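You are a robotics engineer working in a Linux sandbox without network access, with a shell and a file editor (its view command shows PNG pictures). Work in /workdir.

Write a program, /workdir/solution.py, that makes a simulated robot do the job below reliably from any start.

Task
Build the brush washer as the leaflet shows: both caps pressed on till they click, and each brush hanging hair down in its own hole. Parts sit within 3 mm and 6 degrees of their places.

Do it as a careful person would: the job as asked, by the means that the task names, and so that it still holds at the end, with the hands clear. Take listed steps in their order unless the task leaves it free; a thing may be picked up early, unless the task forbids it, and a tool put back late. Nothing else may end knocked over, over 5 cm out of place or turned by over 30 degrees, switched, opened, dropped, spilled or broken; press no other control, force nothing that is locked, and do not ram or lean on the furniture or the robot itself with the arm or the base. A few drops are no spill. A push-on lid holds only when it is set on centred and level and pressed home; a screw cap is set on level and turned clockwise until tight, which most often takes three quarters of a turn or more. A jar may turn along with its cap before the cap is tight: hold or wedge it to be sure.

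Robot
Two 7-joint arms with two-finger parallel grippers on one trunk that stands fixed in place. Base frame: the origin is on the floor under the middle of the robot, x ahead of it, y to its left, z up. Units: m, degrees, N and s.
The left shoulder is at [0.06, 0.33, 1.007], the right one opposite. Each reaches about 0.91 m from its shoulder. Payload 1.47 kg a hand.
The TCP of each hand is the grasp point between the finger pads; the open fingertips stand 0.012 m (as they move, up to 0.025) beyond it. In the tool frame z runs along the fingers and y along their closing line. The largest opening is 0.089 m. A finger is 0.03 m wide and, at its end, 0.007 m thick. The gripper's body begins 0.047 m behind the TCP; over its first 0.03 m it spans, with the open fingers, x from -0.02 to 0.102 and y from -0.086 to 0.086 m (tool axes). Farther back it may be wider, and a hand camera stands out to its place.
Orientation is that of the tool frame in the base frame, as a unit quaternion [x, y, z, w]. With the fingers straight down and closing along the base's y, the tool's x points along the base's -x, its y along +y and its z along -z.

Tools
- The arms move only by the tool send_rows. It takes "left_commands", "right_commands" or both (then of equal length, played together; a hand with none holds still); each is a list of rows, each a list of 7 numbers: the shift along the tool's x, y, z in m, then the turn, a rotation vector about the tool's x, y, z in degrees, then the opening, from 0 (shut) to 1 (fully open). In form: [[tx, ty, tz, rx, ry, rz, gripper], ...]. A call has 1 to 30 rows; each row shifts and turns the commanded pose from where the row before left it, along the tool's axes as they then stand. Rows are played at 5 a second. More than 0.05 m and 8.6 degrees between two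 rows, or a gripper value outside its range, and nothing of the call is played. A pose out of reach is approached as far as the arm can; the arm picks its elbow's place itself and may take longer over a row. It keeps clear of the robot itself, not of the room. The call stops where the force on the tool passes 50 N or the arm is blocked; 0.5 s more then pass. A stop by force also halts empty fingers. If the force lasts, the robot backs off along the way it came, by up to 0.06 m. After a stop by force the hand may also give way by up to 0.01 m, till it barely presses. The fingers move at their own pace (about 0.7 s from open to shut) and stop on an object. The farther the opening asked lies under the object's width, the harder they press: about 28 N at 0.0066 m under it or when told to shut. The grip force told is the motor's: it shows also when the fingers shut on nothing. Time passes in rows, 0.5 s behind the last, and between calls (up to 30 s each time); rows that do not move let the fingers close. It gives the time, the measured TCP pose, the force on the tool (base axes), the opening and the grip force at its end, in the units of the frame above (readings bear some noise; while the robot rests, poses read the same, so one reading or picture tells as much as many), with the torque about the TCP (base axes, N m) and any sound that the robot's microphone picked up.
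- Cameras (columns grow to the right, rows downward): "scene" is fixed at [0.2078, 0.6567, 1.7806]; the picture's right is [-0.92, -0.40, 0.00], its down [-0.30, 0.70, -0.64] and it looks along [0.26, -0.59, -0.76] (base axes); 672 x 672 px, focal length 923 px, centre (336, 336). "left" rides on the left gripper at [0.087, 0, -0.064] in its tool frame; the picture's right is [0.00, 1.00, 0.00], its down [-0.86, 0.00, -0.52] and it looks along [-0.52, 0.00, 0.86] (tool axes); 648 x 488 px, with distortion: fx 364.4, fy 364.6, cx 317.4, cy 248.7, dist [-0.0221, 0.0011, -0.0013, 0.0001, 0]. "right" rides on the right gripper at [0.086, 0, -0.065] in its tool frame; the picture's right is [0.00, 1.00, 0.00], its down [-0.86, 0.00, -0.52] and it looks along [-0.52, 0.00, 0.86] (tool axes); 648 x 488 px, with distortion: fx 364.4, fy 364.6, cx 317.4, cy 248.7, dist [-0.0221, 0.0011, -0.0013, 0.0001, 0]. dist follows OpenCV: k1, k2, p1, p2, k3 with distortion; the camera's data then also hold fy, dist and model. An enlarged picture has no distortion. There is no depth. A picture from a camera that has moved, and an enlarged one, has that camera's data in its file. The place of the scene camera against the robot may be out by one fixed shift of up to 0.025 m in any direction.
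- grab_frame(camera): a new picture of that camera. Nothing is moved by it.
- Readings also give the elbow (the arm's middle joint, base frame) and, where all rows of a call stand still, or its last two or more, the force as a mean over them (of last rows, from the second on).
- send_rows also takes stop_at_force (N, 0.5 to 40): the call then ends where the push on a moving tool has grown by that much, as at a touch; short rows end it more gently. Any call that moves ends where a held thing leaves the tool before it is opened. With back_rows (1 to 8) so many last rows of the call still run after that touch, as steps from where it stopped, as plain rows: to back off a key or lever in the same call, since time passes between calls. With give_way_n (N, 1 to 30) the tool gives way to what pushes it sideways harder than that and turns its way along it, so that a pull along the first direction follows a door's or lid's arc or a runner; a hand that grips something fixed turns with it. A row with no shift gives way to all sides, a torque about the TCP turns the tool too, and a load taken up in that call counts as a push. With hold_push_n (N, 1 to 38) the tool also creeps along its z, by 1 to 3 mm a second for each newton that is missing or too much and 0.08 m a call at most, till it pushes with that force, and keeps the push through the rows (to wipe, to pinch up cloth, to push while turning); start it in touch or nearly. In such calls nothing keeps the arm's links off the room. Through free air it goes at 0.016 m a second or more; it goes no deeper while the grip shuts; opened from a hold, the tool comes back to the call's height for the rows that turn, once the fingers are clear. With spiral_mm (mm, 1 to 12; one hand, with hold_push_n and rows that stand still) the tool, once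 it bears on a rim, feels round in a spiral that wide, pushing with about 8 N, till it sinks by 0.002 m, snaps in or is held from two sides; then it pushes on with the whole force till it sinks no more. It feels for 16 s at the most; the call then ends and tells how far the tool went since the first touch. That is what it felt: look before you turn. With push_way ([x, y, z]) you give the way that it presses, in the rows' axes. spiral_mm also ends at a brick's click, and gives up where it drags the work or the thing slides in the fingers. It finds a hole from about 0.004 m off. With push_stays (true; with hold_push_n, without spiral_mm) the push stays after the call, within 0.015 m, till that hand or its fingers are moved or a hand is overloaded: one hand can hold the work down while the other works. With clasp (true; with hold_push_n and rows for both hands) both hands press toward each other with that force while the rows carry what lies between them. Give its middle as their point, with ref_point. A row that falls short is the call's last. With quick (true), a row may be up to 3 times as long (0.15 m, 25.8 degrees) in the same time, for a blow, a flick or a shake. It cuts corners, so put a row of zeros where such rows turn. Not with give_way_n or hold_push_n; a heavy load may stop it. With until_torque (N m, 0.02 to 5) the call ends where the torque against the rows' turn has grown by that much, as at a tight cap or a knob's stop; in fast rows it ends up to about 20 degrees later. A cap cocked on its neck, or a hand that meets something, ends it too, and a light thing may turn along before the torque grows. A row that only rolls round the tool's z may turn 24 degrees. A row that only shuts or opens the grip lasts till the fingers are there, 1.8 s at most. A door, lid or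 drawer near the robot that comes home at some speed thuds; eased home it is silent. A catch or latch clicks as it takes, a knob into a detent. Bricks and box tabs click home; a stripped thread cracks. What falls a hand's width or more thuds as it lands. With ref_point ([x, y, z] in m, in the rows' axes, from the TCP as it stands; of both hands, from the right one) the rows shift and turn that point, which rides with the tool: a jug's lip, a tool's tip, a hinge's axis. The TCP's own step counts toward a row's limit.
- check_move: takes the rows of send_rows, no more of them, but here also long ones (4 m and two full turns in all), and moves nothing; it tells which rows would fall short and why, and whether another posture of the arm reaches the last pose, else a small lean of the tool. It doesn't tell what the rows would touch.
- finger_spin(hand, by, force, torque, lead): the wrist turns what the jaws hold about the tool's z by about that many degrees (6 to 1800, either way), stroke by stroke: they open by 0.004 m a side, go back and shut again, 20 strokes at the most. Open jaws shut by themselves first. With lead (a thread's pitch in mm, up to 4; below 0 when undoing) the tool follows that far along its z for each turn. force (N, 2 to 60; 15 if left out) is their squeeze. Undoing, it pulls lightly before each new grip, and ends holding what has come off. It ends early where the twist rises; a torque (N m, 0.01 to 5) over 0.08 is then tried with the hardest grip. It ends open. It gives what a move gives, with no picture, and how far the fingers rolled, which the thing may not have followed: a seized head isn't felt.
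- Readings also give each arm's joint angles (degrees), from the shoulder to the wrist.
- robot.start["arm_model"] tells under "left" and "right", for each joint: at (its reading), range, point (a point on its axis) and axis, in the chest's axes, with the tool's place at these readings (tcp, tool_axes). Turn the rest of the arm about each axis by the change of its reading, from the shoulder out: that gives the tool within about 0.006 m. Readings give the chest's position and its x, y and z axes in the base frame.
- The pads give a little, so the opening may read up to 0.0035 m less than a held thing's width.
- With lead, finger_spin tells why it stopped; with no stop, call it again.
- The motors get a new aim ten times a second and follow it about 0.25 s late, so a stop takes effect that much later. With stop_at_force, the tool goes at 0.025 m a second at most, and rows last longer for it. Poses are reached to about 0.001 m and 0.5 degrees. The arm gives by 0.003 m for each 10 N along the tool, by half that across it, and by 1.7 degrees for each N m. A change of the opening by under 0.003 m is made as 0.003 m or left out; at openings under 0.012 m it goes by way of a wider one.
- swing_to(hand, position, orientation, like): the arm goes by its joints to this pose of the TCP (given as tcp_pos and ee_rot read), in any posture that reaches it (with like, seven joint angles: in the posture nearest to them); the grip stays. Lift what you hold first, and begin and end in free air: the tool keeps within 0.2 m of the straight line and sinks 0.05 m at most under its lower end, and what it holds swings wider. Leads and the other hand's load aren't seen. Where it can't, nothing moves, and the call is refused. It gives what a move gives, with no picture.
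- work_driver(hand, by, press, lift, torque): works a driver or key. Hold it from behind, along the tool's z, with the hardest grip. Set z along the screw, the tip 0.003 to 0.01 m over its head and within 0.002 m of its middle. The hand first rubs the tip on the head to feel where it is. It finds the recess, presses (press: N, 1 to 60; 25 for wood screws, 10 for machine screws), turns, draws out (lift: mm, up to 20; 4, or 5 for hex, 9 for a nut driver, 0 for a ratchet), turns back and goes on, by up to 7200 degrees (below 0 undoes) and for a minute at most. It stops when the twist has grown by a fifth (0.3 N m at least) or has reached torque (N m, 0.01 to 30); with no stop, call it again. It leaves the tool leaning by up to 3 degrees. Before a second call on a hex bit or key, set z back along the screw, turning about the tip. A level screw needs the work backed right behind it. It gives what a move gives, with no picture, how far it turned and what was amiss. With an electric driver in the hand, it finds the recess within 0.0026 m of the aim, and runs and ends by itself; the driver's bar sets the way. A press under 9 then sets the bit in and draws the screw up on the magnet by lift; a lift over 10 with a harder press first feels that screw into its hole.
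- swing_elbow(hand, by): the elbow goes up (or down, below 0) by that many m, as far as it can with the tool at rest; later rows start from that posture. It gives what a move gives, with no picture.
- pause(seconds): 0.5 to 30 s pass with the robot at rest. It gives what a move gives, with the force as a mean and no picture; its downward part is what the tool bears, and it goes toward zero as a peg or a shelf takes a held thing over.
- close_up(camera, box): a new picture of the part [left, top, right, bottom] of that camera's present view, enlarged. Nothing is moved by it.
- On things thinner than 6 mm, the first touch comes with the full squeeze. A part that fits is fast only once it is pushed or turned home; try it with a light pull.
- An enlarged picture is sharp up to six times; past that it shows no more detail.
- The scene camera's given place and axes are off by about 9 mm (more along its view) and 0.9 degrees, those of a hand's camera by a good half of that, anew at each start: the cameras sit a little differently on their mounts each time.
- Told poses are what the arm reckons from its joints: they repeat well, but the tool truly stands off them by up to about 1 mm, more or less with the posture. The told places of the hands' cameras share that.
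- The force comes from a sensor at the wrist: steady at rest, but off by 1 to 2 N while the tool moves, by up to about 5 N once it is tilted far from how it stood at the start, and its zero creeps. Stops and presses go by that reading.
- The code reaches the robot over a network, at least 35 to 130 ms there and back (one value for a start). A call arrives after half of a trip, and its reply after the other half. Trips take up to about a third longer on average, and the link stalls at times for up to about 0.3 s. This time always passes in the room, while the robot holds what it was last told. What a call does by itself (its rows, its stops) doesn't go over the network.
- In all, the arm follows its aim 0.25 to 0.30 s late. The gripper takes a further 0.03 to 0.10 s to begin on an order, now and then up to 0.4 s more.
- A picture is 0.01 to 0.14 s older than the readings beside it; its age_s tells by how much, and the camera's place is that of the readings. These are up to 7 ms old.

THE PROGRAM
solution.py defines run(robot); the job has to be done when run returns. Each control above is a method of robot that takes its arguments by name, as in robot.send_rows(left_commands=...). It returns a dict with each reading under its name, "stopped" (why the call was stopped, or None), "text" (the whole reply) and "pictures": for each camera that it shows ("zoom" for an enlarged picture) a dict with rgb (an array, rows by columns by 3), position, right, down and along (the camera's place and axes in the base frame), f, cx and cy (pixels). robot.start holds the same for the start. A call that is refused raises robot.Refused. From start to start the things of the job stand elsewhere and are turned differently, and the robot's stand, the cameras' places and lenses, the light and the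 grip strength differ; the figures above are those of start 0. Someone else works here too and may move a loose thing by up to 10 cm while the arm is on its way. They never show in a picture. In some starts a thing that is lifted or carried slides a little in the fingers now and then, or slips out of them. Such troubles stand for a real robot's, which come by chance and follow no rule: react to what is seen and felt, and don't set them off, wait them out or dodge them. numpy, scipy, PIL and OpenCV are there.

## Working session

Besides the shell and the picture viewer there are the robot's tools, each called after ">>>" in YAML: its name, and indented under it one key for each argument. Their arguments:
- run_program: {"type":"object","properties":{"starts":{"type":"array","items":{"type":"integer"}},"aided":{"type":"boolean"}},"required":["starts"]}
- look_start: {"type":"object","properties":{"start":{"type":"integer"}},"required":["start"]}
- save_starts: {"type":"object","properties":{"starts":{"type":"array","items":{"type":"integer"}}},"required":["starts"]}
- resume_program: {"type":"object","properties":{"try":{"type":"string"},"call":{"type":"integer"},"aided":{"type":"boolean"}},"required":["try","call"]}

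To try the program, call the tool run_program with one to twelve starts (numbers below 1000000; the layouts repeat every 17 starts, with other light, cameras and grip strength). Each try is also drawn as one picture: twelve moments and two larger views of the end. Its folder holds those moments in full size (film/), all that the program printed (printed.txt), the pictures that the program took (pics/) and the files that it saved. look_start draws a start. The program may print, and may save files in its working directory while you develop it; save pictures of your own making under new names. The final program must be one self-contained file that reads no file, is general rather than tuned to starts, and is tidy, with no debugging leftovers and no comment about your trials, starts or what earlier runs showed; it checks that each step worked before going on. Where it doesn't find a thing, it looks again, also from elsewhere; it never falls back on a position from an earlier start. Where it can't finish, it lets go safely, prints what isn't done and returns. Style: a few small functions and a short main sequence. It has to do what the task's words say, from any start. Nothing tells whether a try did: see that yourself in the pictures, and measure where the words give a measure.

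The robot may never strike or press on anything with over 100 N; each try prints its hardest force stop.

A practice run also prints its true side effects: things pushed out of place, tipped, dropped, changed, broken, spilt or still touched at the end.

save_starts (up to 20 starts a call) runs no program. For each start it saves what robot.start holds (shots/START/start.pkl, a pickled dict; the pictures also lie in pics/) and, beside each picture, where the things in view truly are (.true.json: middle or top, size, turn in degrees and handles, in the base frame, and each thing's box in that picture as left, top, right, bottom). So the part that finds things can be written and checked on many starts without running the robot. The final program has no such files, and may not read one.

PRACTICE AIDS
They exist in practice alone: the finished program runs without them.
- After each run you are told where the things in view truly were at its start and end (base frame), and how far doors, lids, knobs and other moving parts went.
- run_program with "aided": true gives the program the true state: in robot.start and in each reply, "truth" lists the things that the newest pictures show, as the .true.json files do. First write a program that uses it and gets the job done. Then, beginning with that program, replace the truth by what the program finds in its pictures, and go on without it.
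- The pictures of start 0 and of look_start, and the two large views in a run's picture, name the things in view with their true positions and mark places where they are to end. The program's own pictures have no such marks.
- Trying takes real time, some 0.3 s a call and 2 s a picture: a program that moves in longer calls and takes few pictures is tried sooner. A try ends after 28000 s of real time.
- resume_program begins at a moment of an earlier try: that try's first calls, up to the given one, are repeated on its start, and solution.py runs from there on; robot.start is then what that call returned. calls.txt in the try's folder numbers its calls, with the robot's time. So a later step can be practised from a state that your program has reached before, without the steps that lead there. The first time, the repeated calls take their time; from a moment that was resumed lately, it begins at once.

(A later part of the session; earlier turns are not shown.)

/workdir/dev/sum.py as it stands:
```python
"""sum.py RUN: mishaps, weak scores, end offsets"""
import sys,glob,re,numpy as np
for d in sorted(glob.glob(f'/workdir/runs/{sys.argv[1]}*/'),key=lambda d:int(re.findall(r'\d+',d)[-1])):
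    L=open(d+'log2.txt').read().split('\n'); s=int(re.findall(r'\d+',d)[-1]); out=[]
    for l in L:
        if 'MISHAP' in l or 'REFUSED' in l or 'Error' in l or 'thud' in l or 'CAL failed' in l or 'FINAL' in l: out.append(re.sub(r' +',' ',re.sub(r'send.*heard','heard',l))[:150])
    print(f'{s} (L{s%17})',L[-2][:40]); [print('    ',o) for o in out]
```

>>> run_program:
  starts: [121,124,125,126,127,128,129,130,131,132,133,134]
  aided: true

```text
start 121: the program ran to its end; ended at 848 s after 589 calls; force stops 0; side effects: none; picture: runs/036_start121/film.png
truly, at the start (base frame, m): washer base middle [0.676, -0.081, 0.774], turned -86.0 degrees; rinsing pot middle [0.61, 0.26, 0.792], turned -92.0 degrees; pot sieve middle [0.607, 0.171, 0.801], turned -92.0 degrees; washer post middle [0.701, 0.263, 0.845], turned -92.0 degrees; washer post middle [0.699, 0.203, 0.845], turned -92.0 degrees; brush rail middle [0.726, -0.36, 0.769], turned -90.0 degrees; orange brush middle [0.635, -0.362, 0.778], turned 0.0 degrees; teal brush middle [0.679, -0.362, 0.778], turned 0.0 degrees; pink brush middle [0.591, -0.362, 0.778], turned 0.0 degrees; post cap middle [0.696, 0.113, 0.772], turned -92.0 degrees; post cap middle [0.641, 0.115, 0.772], turned -92.0 degrees; washer part tray middle [0.643, 0.195, 0.77], turned -92.0 degrees; blank sheet middle [0.63, -0.61, 0.76], its own corners [[0.549, -0.533, 0.761], [0.561, -0.698, 0.761], [0.71, -0.687, 0.761], [0.699, -0.523, 0.761]], 100% lying open
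truly, at the end (base frame, m): washer base middle [0.676, -0.081, 0.774], turned -86.0 degrees; rinsing pot middle [0.646, -0.084, 0.8], turned -101.0 degrees; pot sieve middle [0.646, -0.085, 0.813], turned -86.0 degrees; washer post middle [0.719, -0.173, 0.853], turned -118.0 degrees; washer post middle [0.705, 0.016, 0.853], turned -104.0 degrees; brush rail middle [0.711, -0.078, 0.918], turned -86.0 degrees; orange brush middle [0.709, -0.029, 0.9], turned 16.0 degrees; teal brush middle [0.71, -0.077, 0.9], turned 15.0 degrees; pink brush middle [0.715, -0.126, 0.9], turned 1.0 degrees; post cap middle [0.705, 0.016, 0.931], turned -93.0 degrees; post cap middle [0.718, -0.173, 0.931], turned -104.0 degrees; hanging part tray middle [0.659, -0.36, 0.768], turned -90.0 degrees; blank sheet middle [0.63, -0.61, 0.76], its own corners [[0.549, -0.533, 0.761], [0.561, -0.698, 0.761], [0.71, -0.687, 0.761], [0.699, -0.523, 0.761]], 100% lying open
truly, parts that move: brush drawer slides from 0 (shut) to 300 (open) mm: 0 at the start, 0 to 0 on the way, 0 at the end; mixing flap turns from 0 (shut) to 180 (open) degrees: 180 at the start, 180 to 180 on the way, 180 at the end

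start 124: the program ran to its end; ended at 1158 s after 774 calls; force stops 0; side effects: none; picture: runs/036_start124/film.png
truly, at the start (base frame, m): washer base middle [0.64, -0.137, 0.774], turned -83.0 degrees; rinsing pot middle [0.592, 0.205, 0.792], turned -87.0 degrees; pot sieve middle [0.596, 0.115, 0.801], turned -87.0 degrees; washer post middle [0.682, 0.214, 0.845], turned -87.0 degrees; washer post middle [0.685, 0.154, 0.845], turned -87.0 degrees; brush rail middle [0.711, -0.422, 0.769], turned -91.0 degrees; orange brush middle [0.621, -0.423, 0.778], turned -1.0 degrees; teal brush middle [0.665, -0.423, 0.778], turned -1.0 degrees; pink brush middle [0.577, -0.422, 0.778], turned -1.0 degrees; post cap middle [0.688, 0.064, 0.772], turned -87.0 degrees; post cap middle [0.634, 0.062, 0.772], turned -87.0 degrees; washer part tray middle [0.63, 0.142, 0.77], turned -87.0 degrees; blank sheet middle [0.63, -0.66, 0.76], its own corners [[0.549, -0.583, 0.761], [0.561, -0.748, 0.761], [0.71, -0.737, 0.761], [0.699, -0.573, 0.761]], 100% lying open
truly, at the end (base frame, m): washer base middle [0.641, -0.136, 0.774], turned -83.0 degrees; rinsing pot middle [0.611, -0.14, 0.8], turned -133.0 degrees; pot sieve middle [0.612, -0.141, 0.813], turned -82.0 degrees; washer post middle [0.689, -0.226, 0.853], turned -111.0 degrees; washer post middle [0.664, -0.037, 0.853], turned -100.0 degrees; brush rail middle [0.677, -0.131, 0.918], turned -83.0 degrees; orange brush middle [0.671, -0.083, 0.9], turned 13.0 degrees; teal brush middle [0.678, -0.132, 0.9], turned 2.0 degrees; pink brush middle [0.683, -0.179, 0.9], turned 7.0 degrees; post cap middle [0.664, -0.037, 0.931], turned -89.0 degrees; post cap middle [0.688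, -0.226, 0.931], turned -111.0 degrees; hanging part tray middle [0.646, -0.421, 0.768], turned -91.0 degrees
truly, parts that move: brush drawer slides from 0 (shut) to 300 (open) mm: 0 at the start, 0 to 0 on the way, 0 at the end; mixing flap turns from 0 (shut) to 180 (open) degrees: 180 at the start, 180 to 180 on the way, 180 at the end
Trying again: the pot slipped out of the fingers.
Trying again: the post does not go in.
Trying again: the teal brush is not where it should be.

start 125: the program ran to its end; ended at 829 s after 574 calls; force stops 0; side effects: none; picture: runs/036_start125/film.png
truly, at the start (base frame, m): washer base middle [0.7, -0.035, 0.774], turned -94.0 degrees; rinsing pot middle [0.658, 0.323, 0.792], turned -89.0 degrees; pot sieve middle [0.66, 0.233, 0.801], turned -89.0 degrees; washer post middle [0.748, 0.33, 0.845], turned -89.0 degrees; washer post middle [0.749, 0.27, 0.845], turned -89.0 degrees; brush rail middle [0.764, -0.344, 0.769], turned -87.0 degrees; orange brush middle [0.674, -0.351, 0.778], turned 3.0 degrees; teal brush middle [0.718, -0.348, 0.778], turned 3.0 degrees; pink brush middle [0.63, -0.353, 0.778], turned 3.0 degrees; post cap middle [0.751, 0.18, 0.772], turned -89.0 degrees; post cap middle [0.696, 0.179, 0.772], turned -89.0 degrees; hanging part tray middle [0.698, -0.347, 0.768], turned -87.0 degrees; blank sheet middle [0.68, -0.56, 0.76], its own corners [[0.599, -0.483, 0.761], [0.611, -0.648, 0.761], [0.76, -0.637, 0.761], [0.749, -0.473, 0.761]], 100% lying open
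truly, at the end (base frame, m): washer base middle [0.7, -0.035, 0.774], turned -94.0 degrees; rinsing pot middle [0.671, -0.033, 0.8], turned -100.0 degrees; pot sieve middle [0.67, -0.033, 0.813], turned -95.0 degrees; washer post middle [0.742, 0.058, 0.853], turned -107.0 degrees; washer post middle [0.73, -0.132, 0.853], turned -107.0 degrees; brush rail middle [0.736, -0.037, 0.918], turned -94.0 degrees; orange brush middle [0.738, 0.011, 0.9], turned 11.0 degrees; teal brush middle [0.736, -0.036, 0.9], turned 13.0 degrees; pink brush middle [0.734, -0.085, 0.9], turned 5.0 degrees; post cap middle [0.742, 0.058, 0.931], turned -94.0 degrees; post cap middle [0.73, -0.132, 0.931], turned -113.0 degrees; blank sheet middle [0.68, -0.56, 0.76], its own corners [[0.599, -0.483, 0.761], [0.611, -0.648, 0.761], [0.76, -0.637, 0.761], [0.749, -0.473, 0.761]], 100% lying open; hanging part tray middle [0.697, -0.347, 0.768], turned -87.0 degrees
truly, parts that move: brush drawer slides from 0 (shut) to 300 (open) mm: 0 at the start, 0 to 0 on the way, 0 at the end; mixing flap turns from 0 (shut) to 180 (open) degrees: 180 at the start, 180 to 180 on the way, 180 at the end

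start 126: the program ran to its end; ended at 841 s after 584 calls; force stops 0; side effects: none; picture: runs/036_start126/film.png
truly, at the start (base frame, m): washer base middle [0.583, 0.056, 0.774], turned -88.0 degrees; rinsing pot middle [0.566, 0.385, 0.792], turned -87.0 degrees; pot sieve middle [0.57, 0.295, 0.801], turned -87.0 degrees; washer post middle [0.656, 0.394, 0.845], turned -87.0 degrees; washer post middle [0.659, 0.334, 0.845], turned -87.0 degrees; brush rail middle [0.662, -0.22, 0.769], turned -91.0 degrees; orange brush middle [0.572, -0.22, 0.778], turned -1.0 degrees; teal brush middle [0.616, -0.221, 0.778], turned -1.0 degrees; pink brush middle [0.528, -0.219, 0.778], turned -1.0 degrees; post cap middle [0.663, 0.244, 0.772], turned -87.0 degrees; post cap middle [0.608, 0.241, 0.772], turned -87.0 degrees; hanging part tray middle [0.596, -0.219, 0.768], turned -91.0 degrees; washer part tray middle [0.604, 0.321, 0.77], turned -87.0 degrees; blank sheet middle [0.58, -0.46, 0.76], its own corners [[0.499, -0.383, 0.761], [0.511, -0.548, 0.761], [0.66, -0.537, 0.761], [0.649, -0.373, 0.761]], 100% lying open
truly, at the end (base frame, m): washer base middle [0.583, 0.056, 0.774], turned -88.0 degrees; rinsing pot middle [0.554, 0.055, 0.8], turned -111.0 degrees; pot sieve middle [0.553, 0.055, 0.813], turned -88.0 degrees; washer post middle [0.623, -0.037, 0.853], turned -114.0 degrees; washer post middle [0.616, 0.153, 0.853], turned -100.0 degrees; brush rail middle [0.619, 0.057, 0.918], turned -88.0 degrees; orange brush middle [0.616, 0.106, 0.9], turned 18.0 degrees; teal brush middle [0.618, 0.057, 0.9], turned 19.0 degrees; pink brush middle [0.62, 0.01, 0.9], turned 11.0 degrees; post cap middle [0.616,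 0.153, 0.931], turned -93.0 degrees; post cap middle [0.623, -0.037, 0.931], turned -103.0 degrees; blank sheet middle [0.58, -0.46, 0.76], its own corners [[0.499, -0.383, 0.761], [0.511, -0.548, 0.761], [0.66, -0.537, 0.761], [0.649, -0.373, 0.761]], 100% lying open; washer part tray middle [0.604, 0.321, 0.77], turned -87.0 degrees; hanging part tray middle [0.595, -0.219, 0.768], turned -91.0 degrees
truly, parts that move: brush drawer slides from 0 (shut) to 300 (open) mm: 0 at the start, 0 to 0 on the way, 0 at the end; mixing flap turns from 0 (shut) to 180 (open) degrees: 180 at the start, 180 to 180 on the way, 180 at the end

start 127: the program ran to its end; ended at 853 s after 576 calls; force stops 0; side effects: none; picture: runs/036_start127/film.png
truly, at the start (base frame, m): washer base middle [0.665, -0.148, 0.774], turned -92.0 degrees; rinsing pot middle [0.593, 0.198, 0.792], turned -86.0 degrees; pot sieve middle [0.599, 0.108, 0.801], turned -86.0 degrees; washer post middle [0.683, 0.209, 0.845], turned -86.0 degrees; washer post middle [0.687, 0.149, 0.845], turned -86.0 degrees; brush rail middle [0.715, -0.423, 0.769], turned -91.0 degrees; orange brush middle [0.624, -0.423, 0.778], turned -2.0 degrees; teal brush middle [0.668, -0.424, 0.778], turned -2.0 degrees; pink brush middle [0.58, -0.422, 0.778], turned -2.0 degrees; post cap middle [0.693, 0.059, 0.772], turned -86.0 degrees; post cap middle [0.638, 0.055, 0.772], turned -86.0 degrees; hanging part tray middle [0.649, -0.422, 0.768], turned -91.0 degrees
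truly, at the end (base frame, m): washer base middle [0.665, -0.148, 0.774], turned -92.0 degrees; rinsing pot middle [0.635, -0.147, 0.8], turned -105.0 degrees; pot sieve middle [0.636, -0.148, 0.813], turned -92.0 degrees; washer post middle [0.697, -0.245, 0.854], turned -87.0 degrees; washer post middle [0.705, -0.054, 0.854], turned -87.0 degrees; brush rail middle [0.701, -0.15, 0.918], turned -93.0 degrees; orange brush middle [0.702, -0.1, 0.9], turned 5.0 degrees; teal brush middle [0.7, -0.149, 0.9], turned 3.0 degrees; pink brush middle [0.699, -0.199, 0.9], turned -4.0 degrees; post cap middle [0.705, -0.054, 0.931], turned -85.0 degrees; post cap middle [0.697, -0.245, 0.931], turned -97.0 degrees; hanging part tray middle [0.648, -0.422, 0.768], turned -92.0 degrees
truly, parts that move: brush drawer slides from 0 (shut) to 300 (open) mm: 0 at the start, 0 to 0 on the way, 0 at the end; mixing flap turns from 0 (shut) to 180 (open) degrees: 180 at the start, 180 to 180 on the way, 180 at the end

start 128: the program ran to its end; ended at 836 s after 580 calls; force stops 0; side effects: none; picture: runs/036_start128/film.png
truly, at the start (base frame, m): washer base middle [0.697, 0.005, 0.774], turned -89.0 degrees; rinsing pot middle [0.667, 0.359, 0.792], turned -92.0 degrees; pot sieve middle [0.663, 0.269, 0.801], turned -92.0 degrees; washer post middle [0.757, 0.361, 0.845], turned -92.0 degrees; washer post middle [0.755, 0.301, 0.845], turned -92.0 degrees; brush rail middle [0.761, -0.258, 0.769], turned -85.0 degrees; orange brush middle [0.671, -0.269, 0.778], turned 5.0 degrees; teal brush middle [0.715, -0.265, 0.778], turned 5.0 degrees; pink brush middle [0.627, -0.273, 0.778], turned 5.0 degrees; post cap middle [0.751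, 0.211, 0.772], turned -92.0 degrees; post cap middle [0.696, 0.213, 0.772], turned -92.0 degrees; blank sheet middle [0.68, -0.51, 0.76], its own corners [[0.599, -0.433, 0.761], [0.611, -0.598, 0.761], [0.761, -0.587, 0.761], [0.749, -0.422, 0.761]], 100% lying open
truly, at the end (base frame, m): washer base middle [0.697, 0.005, 0.774], turned -89.0 degrees; rinsing pot middle [0.667, 0.003, 0.8], turned -109.0 degrees; pot sieve middle [0.666, 0.002, 0.813], turned -84.0 degrees; washer post middle [0.732, 0.1, 0.853], turned -105.0 degrees; washer post middle [0.735, -0.09, 0.853], turned -121.0 degrees; brush rail middle [0.734, 0.005, 0.918], turned -89.0 degrees; orange brush middle [0.733, 0.054, 0.9], turned 18.0 degrees; teal brush middle [0.734, 0.004, 0.9], turned 8.0 degrees; pink brush middle [0.734, -0.043, 0.9], turned 8.0 degrees; post cap middle [0.732, 0.1, 0.931], turned -90.0 degrees; post cap middle [0.736, -0.09, 0.931], turned -103.0 degrees; blank sheet middle [0.68, -0.51, 0.76], its own corners [[0.599, -0.433, 0.761], [0.611, -0.598, 0.761], [0.761, -0.587, 0.761], [0.749, -0.422, 0.761]], 100% lying open
truly, parts that move: brush drawer slides from 0 (shut) to 300 (open) mm: 0 at the start, 0 to 0 on the way, 0 at the end; mixing flap turns from 0 (shut) to 180 (open) degrees: 180 at the start, 180 to 180 on the way, 180 at the end

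start 129: the program ran to its end; ended at 985 s after 665 calls; force stops 0; side effects: none; picture: runs/036_start129/film.png
truly, at the start (base frame, m): washer base middle [0.566, -0.031, 0.774], turned -95.0 degrees; rinsing pot middle [0.575, 0.295, 0.792], turned -90.0 degrees; pot sieve middle [0.575, 0.205, 0.801], turned -90.0 degrees; washer post middle [0.665, 0.3, 0.845], turned -90.0 degrees; washer post middle [0.665, 0.24, 0.845], turned -90.0 degrees; brush rail middle [0.676, -0.31, 0.769], turned -90.0 degrees; orange brush middle [0.585, -0.312, 0.778], turned 0.0 degrees; teal brush middle [0.629, -0.312, 0.778], turned 0.0 degrees; pink brush middle [0.541, -0.312, 0.778], turned 0.0 degrees; post cap middle [0.665, 0.15, 0.772], turned -90.0 degrees; post cap middle [0.61, 0.15, 0.772], turned -90.0 degrees; hanging part tray middle [0.61, -0.31, 0.768], turned -90.0 degrees; washer part tray middle [0.61, 0.23, 0.77], turned -90.0 degrees; washer leaflet middle [0.815, -0.005, 0.893], turned -90.0 degrees
truly, at the end (base frame, m): washer base middle [0.566, -0.031, 0.774], turned -95.0 degrees; rinsing pot middle [0.536, -0.029, 0.8], turned -83.0 degrees; pot sieve middle [0.534, -0.029, 0.813], turned -93.0 degrees; washer post middle [0.609, 0.061, 0.853], turned -140.0 degrees; washer post middle [0.593, -0.129, 0.853], turned -123.0 degrees; brush rail middle [0.602, -0.034, 0.918], turned -95.0 degrees; orange brush middle [0.607, 0.013, 0.9], turned 12.0 degrees; teal brush middle [0.602, -0.035, 0.9], turned 11.0 degrees; pink brush middle [0.598, -0.082, 0.9], turned 15.0 degrees; post cap middle [0.609, 0.061, 0.931], turned -123.0 degrees; post cap middle [0.593, -0.129, 0.931], turned -101.0 degrees; blank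 sheet middle [0.58, -0.56, 0.76], its own corners [[0.499, -0.483, 0.761], [0.511, -0.648, 0.761], [0.66, -0.637, 0.761], [0.649, -0.473, 0.761]], 100% lying open; hanging part tray middle [0.609, -0.31, 0.768], turned -90.0 degrees; washer part tray middle [0.61, 0.23, 0.77], turned -90.0 degrees
truly, parts that move: brush drawer slides from 0 (shut) to 300 (open) mm: 0 at the start, 0 to 0 on the way, 0 at the end; mixing flap turns from 0 (shut) to 180 (open) degrees: 180 at the start, 180 to 180 on the way, 180 at the end
Trying again: the pot is not where it should be.

start 130: the program ran to its end; ended at 816 s after 584 calls; force stops 0; side effects: none; picture: runs/036_start130/film.png
truly, at the start (base frame, m): washer base middle [0.473, 0.021, 0.774], turned -90.0 degrees; rinsing pot middle [0.475, 0.345, 0.792], turned -90.0 degrees; pot sieve middle [0.475, 0.255, 0.801], turned -90.0 degrees; washer post middle [0.565, 0.35, 0.845], turned -90.0 degrees; washer post middle [0.565, 0.29, 0.845], turned -90.0 degrees; brush rail middle [0.569, -0.249, 0.769], turned -87.0 degrees; orange brush middle [0.478, -0.255, 0.778], turned 3.0 degrees; teal brush middle [0.522, -0.253, 0.778], turned 3.0 degrees; pink brush middle [0.434, -0.257, 0.778], turned 3.0 degrees; post cap middle [0.565, 0.2, 0.772], turned -90.0 degrees; post cap middle [0.51, 0.2, 0.772], turned -90.0 degrees; hanging part tray middle [0.503, -0.252, 0.768], turned -87.0 degrees; washer part tray middle [0.51, 0.28, 0.77], turned -90.0 degrees; washer leaflet middle [0.715, 0.045, 0.893], turned -90.0 degrees
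truly, at the end (base frame, m): washer base middle [0.473, 0.021, 0.774], turned -90.0 degrees; rinsing pot middle [0.443, 0.02, 0.8], turned -119.0 degrees; pot sieve middle [0.442, 0.02, 0.813], turned -90.0 degrees; washer post middle [0.51, -0.074, 0.853], turned -120.0 degrees; washer post middle [0.508, 0.115, 0.853], turned -105.0 degrees; brush rail middle [0.509, 0.02, 0.918], turned -89.0 degrees; teal brush middle [0.508, 0.021, 0.9], turned 16.0 degrees; pink brush middle [0.509, -0.027, 0.9], turned 15.0 degrees; post cap middle [0.508, 0.115, 0.931], turned -94.0 degrees; post cap middle [0.51, -0.074, 0.931], turned -105.0 degrees; blank sheet middle [0.48, -0.51, 0.76], its own corners [[0.399, -0.433, 0.761], [0.411, -0.598, 0.761], [0.561, -0.587, 0.761], [0.549, -0.422, 0.761]], 100% lying open; washer part tray middle [0.51, 0.28, 0.77], turned -90.0 degrees; hanging part tray middle [0.503, -0.252, 0.768], turned -87.0 degrees
truly, parts that move: brush drawer slides from 0 (shut) to 300 (open) mm: 0 at the start, 0 to 0 on the way, 0 at the end; mixing flap turns from 0 (shut) to 180 (open) degrees: 180 at the start, 180 to 180 on the way, 180 at the end

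start 131: the program ran to its end; ended at 801 s after 577 calls; force stops 0; side effects: none; picture: runs/036_start131/film.png
truly, at the start (base frame, m): washer base middle [0.626, -0.142, 0.774], turned -89.0 degrees; rinsing pot middle [0.61, 0.19, 0.792], turned -87.0 degrees; pot sieve middle [0.614, 0.1, 0.801], turned -87.0 degrees; washer post middle [0.7, 0.199, 0.845], turned -87.0 degrees; washer post middle [0.703, 0.139, 0.845], turned -87.0 degrees; brush rail middle [0.714, -0.442, 0.769], turned -95.0 degrees; orange brush middle [0.623, -0.436, 0.778], turned -5.0 degrees; teal brush middle [0.667, -0.44, 0.778], turned -5.0 degrees; pink brush middle [0.579, -0.432, 0.778], turned -5.0 degrees; post cap middle [0.706, 0.049, 0.772], turned -87.0 degrees; post cap middle [0.651, 0.047, 0.772], turned -87.0 degrees
truly, at the end (base frame, m): washer base middle [0.626, -0.142, 0.774], turned -89.0 degrees; rinsing pot middle [0.596, -0.143, 0.8], turned -109.0 degrees; pot sieve middle [0.597, -0.144, 0.813], turned -88.0 degrees; washer post middle [0.66, -0.046, 0.853], turned -101.0 degrees; washer post middle [0.664, -0.236, 0.853], turned -101.0 degrees; brush rail middle [0.663, -0.141, 0.918], turned -89.0 degrees; orange brush middle [0.661, -0.093, 0.9], turned 7.0 degrees; teal brush middle [0.663, -0.141, 0.9], turned 7.0 degrees; pink brush middle [0.664, -0.19, 0.9], turned -3.0 degrees; post cap middle [0.66, -0.046, 0.931], turned -83.0 degrees; post cap middle [0.664, -0.236, 0.931], turned -100.0 degrees; hanging part tray middle [0.648, -0.436, 0.768], turned -95.0 degrees
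truly, parts that move: brush drawer slides from 0 (shut) to 300 (open) mm: 0 at the start, 0 to 0 on the way, 0 at the end; mixing flap turns from 0 (shut) to 180 (open) degrees: 180 at the start, 180 to 180 on the way, 180 at the end

start 132: the program ran to its end; ended at 838 s after 593 calls; force stops 0; side effects: none; picture: runs/036_start132/film.png
truly, at the start (base frame, m): washer base middle [0.526, -0.035, 0.774], turned -96.0 degrees; rinsing pot middle [0.516, 0.307, 0.792], turned -90.0 degrees; pot sieve middle [0.515, 0.217, 0.801], turned -90.0 degrees; washer post middle [0.607, 0.311, 0.845], turned -90.0 degrees; washer post middle [0.606, 0.251, 0.845], turned -90.0 degrees; brush rail middle [0.607, -0.316, 0.769], turned -86.0 degrees; orange brush middle [0.517, -0.324, 0.778], turned 4.0 degrees; teal brush middle [0.561, -0.321, 0.778], turned 4.0 degrees; pink brush middle [0.473, -0.326, 0.778], turned 4.0 degrees; post cap middle [0.605, 0.161, 0.772], turned -90.0 degrees; post cap middle [0.55, 0.162, 0.772], turned -90.0 degrees; washer part tray middle [0.551, 0.242, 0.77], turned -90.0 degrees; washer leaflet middle [0.765, -0.005, 0.893], turned -90.0 degrees; brush drawer middle [0.596, 0.04, 0.648], slid to 0.0 (shut 0.0, open 0.3); hanging part tray middle [0.541, -0.32, 0.768], turned -86.0 degrees
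truly, at the end (base frame, m): washer base middle [0.526, -0.035, 0.774], turned -96.0 degrees; rinsing pot middle [0.497, -0.031, 0.8], turned -98.0 degrees; pot sieve middle [0.497, -0.03, 0.813], turned -98.0 degrees; washer post middle [0.573, 0.056, 0.854], turned -112.0 degrees; washer post middle [0.551, -0.134, 0.854], turned -127.0 degrees; brush rail middle [0.562, -0.039, 0.918], turned -97.0 degrees; orange brush middle [0.568, 0.009, 0.9], turned 19.0 degrees; teal brush middle [0.562, -0.04, 0.9], turned 8.0 degrees; pink brush middle [0.555, -0.088, 0.9], turned 6.0 degrees; post cap middle [0.573, 0.056, 0.931], turned -90.0 degrees; post cap middle [0.551, -0.134, 0.931], turned -114.0 degrees; blank sheet middle [0.53, -0.56, 0.76], its own corners [[0.449, -0.483, 0.761], [0.461, -0.648, 0.761], [0.61, -0.637, 0.761], [0.599, -0.473, 0.761]], 100% lying open; hanging part tray middle [0.541, -0.32, 0.768], turned -86.0 degrees; washer part tray middle [0.551, 0.242, 0.77], turned -90.0 degrees
truly, parts that move: brush drawer slides from 0 (shut) to 300 (open) mm: 0 at the start, 0 to 0 on the way, 0 at the end; mixing flap turns from 0 (shut) to 180 (open) degrees: 180 at the start, 180 to 180 on the way, 180 at the end

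start 133: the program ran to its end; ended at 879 s after 604 calls; force stops 0; side effects: none; picture: runs/036_start133/film.png
truly, at the start (base frame, m): washer base middle [0.592, 0.006, 0.774], turned -98.0 degrees; rinsing pot middle [0.56, 0.354, 0.792], turned -87.0 degrees; pot sieve middle [0.565, 0.264, 0.801], turned -87.0 degrees; washer post middle [0.65, 0.364, 0.845], turned -87.0 degrees; washer post middle [0.653, 0.305, 0.845], turned -87.0 degrees; brush rail middle [0.666, -0.261, 0.769], turned -88.0 degrees; orange brush middle [0.575, -0.266, 0.778], turned 2.0 degrees; teal brush middle [0.619, -0.265, 0.778], turned 2.0 degrees; pink brush middle [0.531, -0.268, 0.778], turned 2.0 degrees; post cap middle [0.658, 0.215, 0.772], turned -87.0 degrees; post cap middle [0.603, 0.212, 0.772], turned -87.0 degrees; blank sheet middle [0.58, -0.51, 0.76], its own corners [[0.499, -0.433, 0.761], [0.511, -0.598, 0.761], [0.66, -0.587, 0.761], [0.649, -0.423, 0.761]], 100% lying open; washer part tray middle [0.598, 0.291, 0.77], turned -87.0 degrees; tube drawer middle [0.646, -0.69, 0.648], slid to 0.0 (shut 0.0, open 0.3); mixing dish middle [0.795, -0.71, 0.767], turned -87.0 degrees
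truly, at the end (base frame, m): washer base middle [0.592, 0.006, 0.774], turned -98.0 degrees; rinsing pot middle [0.562, 0.009, 0.8], turned -112.0 degrees; pot sieve middle [0.561, 0.009, 0.813], turned -98.0 degrees; washer post middle [0.64, 0.095, 0.853], turned -87.0 degrees; washer post middle [0.614, -0.093, 0.853], turned -110.0 degrees; brush rail middle [0.627, 0.001, 0.918], turned -98.0 degrees; orange brush middle [0.634, 0.049, 0.9], turned 19.0 degrees; teal brush middle [0.626, 0.0, 0.9], turned 8.0 degrees; pink brush middle [0.62, -0.047, 0.9], turned 8.0 degrees; post cap middle [0.64, 0.095, 0.931], turned -76.0 degrees; post cap middle [0.614, -0.093, 0.931], turned -94.0 degrees; blank sheet middle [0.58, -0.51, 0.76], its own corners [[0.499, -0.433, 0.761], [0.511, -0.598, 0.761], [0.66, -0.587, 0.761], [0.649, -0.423, 0.761]], 100% lying open; washer part tray middle [0.598, 0.291, 0.77], turned -87.0 degrees; hanging part tray middle [0.6, -0.263, 0.768], turned -88.0 degrees
truly, parts that move: tube drawer slides from 0 (shut) to 300 (open) mm: 0 at the start, 0 to 0 on the way, 0 at the end; brush drawer slides from 0 (shut) to 300 (open) mm: 0 at the start, 0 to 0 on the way, 0 at the end; mixing flap turns from 0 (shut) to 180 (open) degrees: 180 at the start, 180 to 180 on the way, 180 at the end

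start 134: the program ran to its end; ended at 853 s after 600 calls; force stops 0; side effects: none; picture: runs/036_start134/film.png
truly, at the start (base frame, m): washer base middle [0.645, 0.007, 0.774], turned -84.0 degrees; rinsing pot middle [0.622, 0.351, 0.792], turned -90.0 degrees; pot sieve middle [0.621, 0.261, 0.801], turned -90.0 degrees; washer post middle [0.712, 0.355, 0.845], turned -90.0 degrees; washer post middle [0.712, 0.295, 0.845], turned -90.0 degrees; brush rail middle [0.72, -0.278, 0.769], turned -90.0 degrees; orange brush middle [0.629, -0.28, 0.778], turned 0.0 degrees; teal brush middle [0.673, -0.28, 0.778], turned 0.0 degrees; pink brush middle [0.585, -0.281, 0.778], turned 0.0 degrees; post cap middle [0.711, 0.205, 0.772], turned -90.0 degrees; post cap middle [0.656, 0.206, 0.772], turned -90.0 degrees; hanging part tray middle [0.654, -0.278, 0.768], turned -90.0 degrees
truly, at the end (base frame, m): washer base middle [0.645, 0.007, 0.774], turned -84.0 degrees; rinsing pot middle [0.615, 0.004, 0.8], turned -118.0 degrees; pot sieve middle [0.616, 0.004, 0.813], turned -84.0 degrees; washer post middle [0.671, 0.106, 0.853], turned -99.0 degrees; washer post middle [0.69, -0.083, 0.853], turned -114.0 degrees; brush rail middle [0.681, 0.012, 0.918], turned -84.0 degrees; orange brush middle [0.677, 0.059, 0.9], turned 11.0 degrees; teal brush middle [0.682, 0.011, 0.9], turned 16.0 degrees; pink brush middle [0.685, -0.037, 0.9], turned 13.0 degrees; post cap middle [0.671, 0.106, 0.931], turned -88.0 degrees; post cap middle [0.69, -0.083, 0.931], turned -86.0 degrees; blank sheet middle [0.63, -0.51, 0.76], its own corners [[0.549, -0.433, 0.761], [0.561, -0.598, 0.761], [0.71, -0.587, 0.761], [0.699, -0.423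, 0.761]], 100% lying open; hanging part tray middle [0.654, -0.278, 0.768], turned -90.0 degrees; washer part tray middle [0.656, 0.286, 0.77], turned -90.0 degrees
truly, parts that move: brush drawer slides from 0 (shut) to 300 (open) mm: 0 at the start, 0 to 0 on the way, 0 at the end; mixing flap turns from 0 (shut) to 180 (open) degrees: 180 at the start, 180 to 180 on the way, 180 at the end
```

```bash
cd /workdir && python3 dev/sum.py 036 | cut -c1-200; for d in runs/036_*; do echo $d; grep -h "CAL\|LEAN" $d/log2.txt | cut -c1-130 | sed 's/^/   /' | grep LEAN | awk '{printf "%s ", $0; if (NR%2==0) print ""}' | sed 's/\[[0-9]* [0-9]*s\] LEAN//g' | cut -c1-170; done
```

```text
121 (L2) [589 848s] END real 871 cpu 66
     [523 764s] FINAL before pot0.8 sie1.8 pos0.5 pos1.3 rai1.6 cap1.6 cap2.6 ora2.5 tea3.0 pin1.3
     [559 813s] FINAL after pot0.8 sie1.8 pos0.5 pos0.6 rai1.0 cap0.8 cap0.4 ora1.6 tea2.4 pin0.5
124 (L5) [774 1158s] END real 1194 cpu 99
     [147 205s] MISHAP the pot slipped out of the fingers
     [395 570s] MISHAP the post does not go in
     [662 992s] MISHAP the teal brush is not where it should be
     [708 1070s] FINAL before pot0.3 sie1.3 pos2.1 pos0.7 rai1.7 cap3.0 cap2.6 ora0.6 tea1.0 pin0.9
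     [744 1121s] FINAL after pot0.3 sie1.3 pos0.7 pos0.7 rai0.5 cap1.1 cap0.4 ora0.9 tea1.5 pin0.1
125 (L6) [574 829s] END real 847 cpu 61
     [508 744s] FINAL before pot0.9 sie0.1 pos1.3 pos1.3 rai0.3 cap2.2 cap2.1 ora2.1 tea1.6 pin1.2
     [544 793s] FINAL after pot0.9 sie0.1 pos0.6 pos0.7 rai0.3 cap0.3 cap0.5 ora1.1 tea1.3 pin1.2
126 (L7) [584 841s] END real 855 cpu 64
     [518 754s] FINAL before pot1.0 sie0.2 pos1.0 pos1.9 rai0.6 cap1.7 cap2.8 ora0.7 tea1.2 pin1.8
     [554 801s] FINAL after pot1.0 sie0.2 pos0.8 pos1.1 rai0.4 cap0.7 cap1.0 ora1.3 tea1.0 pin1.0
127 (L8) [576 853s] END real 872 cpu 65
     [510 768s] FINAL before pot0.2 sie1.6 pos0.6 pos0.8 rai0.5 cap0.4 cap1.8 ora1.8 tea1.8 pin0.6
     [546 816s] FINAL after pot0.2 sie1.6 pos0.8 pos0.8 rai0.5 cap0.6 cap0.6 ora1.8 tea1.1 pin1.6
128 (L9) [580 836s] END real 858 cpu 62
     [514 750s] FINAL before pot1.4 sie2.6 pos1.2 pos2.0 rai1.7 cap2.5 cap2.9 ora1.1 tea2.9 pin1.9
     [550 801s] FINAL after pot1.4 sie2.6 pos0.9 pos1.1 rai1.2 cap1.4 cap1.0 ora1.0 tea2.0 pin0.7
129 (L10) [665 985s] END real 1018 cpu 84
     [143 185s] MISHAP the pot is not where it should be
     [574 858s] FINAL before pot0.5 sie2.2 pos1.1 pos1.0 rai0.9 cap1.6 cap2.8 ora0.8 tea1.0 pin1.2
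     [635 944s] FINAL after pot0.5 sie2.2 pos1.1 pos1.0 rai0.1 cap1.0 cap0.9 ora1.4 tea1.0 pin0.2
130 (L11) [584 816s] END real 842 cpu 68
     [518 736s] FINAL before pot0.9 sie1.4 pos0.6 pos0.9 rai1.0 cap0.3 cap2.9 ora1.2 tea2.2 pin1.4
     [554 783s] FINAL after pot0.9 sie1.4 pos0.9 pos1.4 rai1.1 cap0.7 cap1.3 ora0.2 tea1.0 pin0.2
131 (L12) [577 801s] END real 841 cpu 65
     [511 720s] FINAL before pot0.3 sie1.6 pos0.9 pos0.6 rai2.0 cap3.0 cap0.3 ora0.2 tea2.0 pin2.1
     [547 769s] FINAL after pot0.3 sie1.6 pos0.6 pos0.6 rai1.0 cap0.3 cap0.3 ora0.2 tea1.0 pin1.2
132 (L13) [593 838s] END real 874 cpu 68
     [527 755s] FINAL before pot1.0 sie1.8 pos1.2 pos1.8 rai2.8 cap3.0 cap2.7 ora1.9 tea2.8 pin3.3
     [563 802s] FINAL after pot1.0 sie1.8 pos0.7 pos1.0 rai0.3 cap0.5 cap0.8 ora0.9 tea0.9 pin1.8
133 (L14) [604 879s] END real 906 cpu 66
     [513 765s] FINAL before pot1.1 sie1.6 pos1.1 pos0.7 rai0.7 cap3.1 cap0.5 ora0.3 tea2.1 pin2.3
     [574 843s] FINAL after pot1.1 sie1.6 pos1.1 pos0.7 rai0.7 cap1.0 cap0.5 ora0.3 tea2.1 pin1.4
134 (L15) [600 853s] END real 884 cpu 65
     [534 764s] FINAL before pot0.3 sie0.9 pos0.6 pos0.9 rai0.3 cap1.7 cap0.7 ora1.5 tea1.5 pin1.1
     [570 816s] FINAL after pot0.3 sie0.9 pos1.2 pos0.9 rai1.2 cap1.1 cap0.8 ora1.4 tea1.2 pin0.9
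runs/036_start121
    left [0.9 1.1] 1.4 [1.2 1.1]     left [-2.   1.6] 2.5 [-2.   1.6] 
    left [-0.5  0.1] 0.5 [-0.8  0.1]     left [-0.4 -0.3] 0.5 [ 0.  -0.4] 
runs/036_start124
    left [-2.4 -0.6] 2.4 [-3.  -0.4]     left [-2.8 -0.4] 2.8 [-2.4 -0.9] 
    left [-0.5 -0.2] 0.5 [-1.  -0.4]     left [-1.1  0. ] 1.1 [-0.4  0.1] 
runs/036_start125
    right [1.9 0.3] 1.9 [2.2 0.1]     right [-2.4 -0.5] 2.5 [-2.1 -0.5] 
    right [-0.1 -0.1] 0.2 [0.2 0.1]     right [ 0.2 -0. ] 0.2 [-0.1  0.5] 
runs/036_start126
    right [-2.6  0.7] 2.7 [-1.6  0.5]     right [2.2 0.4] 2.3 [2.7 0.7] 
    right [-0.   0.1] 0.1 [0.4 0.5]     right [0.2 0.3] 0.3 [0.7 0.7] 
runs/036_start127
    right [-0.8  0.5] 0.9 [-0.1  0.4]     right [-1.3  1.7] 2.1 [-0.8  1.5] 
    right [-0.9 -0.4] 1.0 [-0.1 -0.6]     right [-0.9  0.9] 1.2 [0.2 0.5] 
runs/036_start128
    left [-2.  -1.7] 2.6 [-1.8 -1.7]     left [ 1.9 -0.8] 2.0 [ 2.8 -0.7] 
    left [ 0.2 -0. ] 0.2 [ 1.2 -0.7]     left [-0.4 -0.1] 0.4 [ 0.8 -0.7] 
runs/036_start129
    right [-1.3 -1.1] 1.7 [-1.  -1.3]     right [-2.9  0.2] 2.9 [-2.8  0.3] 
    right [-0.6  0.1] 0.7 [ 0.  -0.3]     right [1.4 1. ] 1.7 [1.2 1.3] 
    right [-0.8  0. ] 0.8 [-1.  -0.3]     right [-0.7  0.2] 0.8 [-0.8  0.3] 
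runs/036_start130
    right [3.1 0.7] 3.2 [-0.3 -0.1]     right [-0.9  2.1] 2.3 [-2.7  0.9] 
    right [-0.2  0.2] 0.3 [ 0.7 -0.1]     right [-0.5  1. ] 1.1 [-0.7 -1.1] 
runs/036_start131
    left [1.6 0.5] 1.6 [2.7 1.1]     left [-0.4 -0.4] 0.6 [0.3 0.2] 
    left [-0.4 -0.3] 0.5 [-0.3  0.1]     left [-0.2 -0.3] 0.3 [0.3 0.2] 
runs/036_start132
    right [-3.8  1. ] 3.9 [-3.   0.5]     right [-3.3  0.6] 3.3 [-2.6  0.7] 
    right [-0.3 -0.3] 0.4 [ 0.  -0.5]     right [-0.3  0.9] 0.9 [0.4 0.7] 
runs/036_start133
    right [-2.7  0.1] 2.7 [-3. -1.]     right [-0.3 -0.2] 0.3 [-0.4 -0.3] 
    right [-2.9 -0.4] 3.0 [-3. -1.]     right [-2.7 -0.1] 2.7 [-2.4 -0.3] 
    right [-1.1  0.6] 1.2 [-1. -0.]     right [-0.8 -0.2] 0.8 [-0.4 -0.3] 
runs/036_start134
    left [-0.5 -1.5] 1.6 [-1.  -1.4]     left [-0.5 -0.4] 0.7 [-0.6 -0.3] 
    left [-0.7 -0.1] 0.7 [-1.   0.6]     left [-0.3  0.2] 0.4 [0.4 0.7] 
```

```bash
cd /workdir && for d in runs/036_*; do echo -n "$d "; grep -h " CAL " $d/log2.txt | sed 's/.*yaw \([-0-9.]*\).*err\(.*\)tilt.*res/\1 \2/' | tr '\n' ';'; echo; done; grep -h VANT runs/036_*/log2.txt | sed 's/.*VANT //' | sort | uniq -c | sort -k2 | cut -c1-80 | head -70
```

```text
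runs/036_start121 -85.80  [-0.5 -0.2  0. ]  1.0;-85.85  [-0.6  0.3  0. ]  1.5;
runs/036_start124 -82.54  [1.4 0.2 0. ]  1.9;-82.61  [1.3 0.3 0. ]  1.9;
runs/036_start125 -93.68  [-0.1  0.5  0. ]  1.8;-93.74  [ 0.4 -0.   0. ]  1.6;
runs/036_start126 -87.88  [-0.1 -0.4  0. ]  1.3;-87.72  [0.1 0.6 0. ]  1.5;
runs/036_start127 -92.38  [-0.2 -0.2  0. ]  1.4;-92.29  [-0.3 -0.   0. ]  1.1;
runs/036_start128 -88.87  [ 1.1 -0.2  0. ]  1.8;-88.98  [1.2 0.6 0. ]  1.3;
runs/036_start129 -94.77  [-0.6 -0.4  0. ]  1.1;-94.80  [ 1.2 -0.3  0. ]  1.6;
runs/036_start130 -89.93  [ 0.2 -0.9  0. ]  1.2;-89.74  [-0.1 -0.2  0. ]  2.3;
runs/036_start131 -88.62  [ 0.9 -0.   0. ]  1.2;-88.64  [ 0.9 -0.1  0. ]  1.2;
runs/036_start132 -96.47  [-0.5 -0.1  0. ]  1.3;-96.59  [-0.4 -0.4  0. ]  1.6;
runs/036_start133 -97.67  [-0.7 -0.7  0. ]  1.9;-97.71  [-0.1 -0.3  0. ]  1.6;
runs/036_start134 -83.90  [ 0.  -0.7  0. ]  1.5;-83.81  [-0.4  0.   0. ]  1.3;
      7 cap [  0. -60.   0.]
     15 cap [ 0. 60.  0.]
      1 cap [-20.  40.   0.]
      1 cap [-20. -40.   0.]
      1 orange brush [ -20. -100.    0.]
      1 orange brush [ -20. -120.    0.]
      4 orange brush [ -40. -100.    0.]
      1 orange brush [ -60. -100.    0.]
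      3 orange brush [-40. -80.   0.]
      1 orange brush [-40. 100.   0.]
      1 orange brush [-60. -80.   0.]
      1 pink brush [ -40. -100.    0.]
      1 pink brush [-40. 100.   0.]
      1 pink brush [-40. 120.   0.]
      2 pink brush [-60.  80.   0.]
      5 pink brush [-60. -80.   0.]
      1 pink brush [-60. 100.   0.]
      1 pink brush [-80. -80.   0.]
      1 post [  0. -40.   0.]
     18 post [ 0. 40.  0.]
      5 post [-20.   0.   0.]
      2 post [-20.  20.   0.]
      1 post [-20.  40.   0.]
      1 post [-20.  40.  40.]
      2 post [-20. -60.   0.]
     10 pot [-20.  60.   0.]
      1 pot [-20.  80.   0.]
      1 pot [-20.  80.  40.]
      2 pot [-20. -60.   0.]
      1 rail [ -40. -100.    0.]
      2 rail [ -40. -140.    0.]
      3 rail [ -60. -120.    0.]
      3 rail [ -60. -140.    0.]
      1 rail [ -80. -100.    0.]
      2 rail [-40.   0.   0.]
      2 rail [-40.  20.   0.]
      2 rail [-40.  40.   0.]
      2 rail [-40. -20.   0.]
      2 rail [-60.   0.   0.]
      1 rail [-60.  40.   0.]
      1 rail [-60.  40.  40.]
      1 rail [-60. -60.   0.]
      1 rail [-80. -80.   0.]
      2 sieve [  0. -60.   0.]
     10 sieve [ 0. 60.  0.]
      2 teal brush [ -40. -100.    0.]
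      2 teal brush [-40. -80.   0.]
      1 teal brush [-40. 100.   0.]
      7 teal brush [-60. -80.   0.]
```

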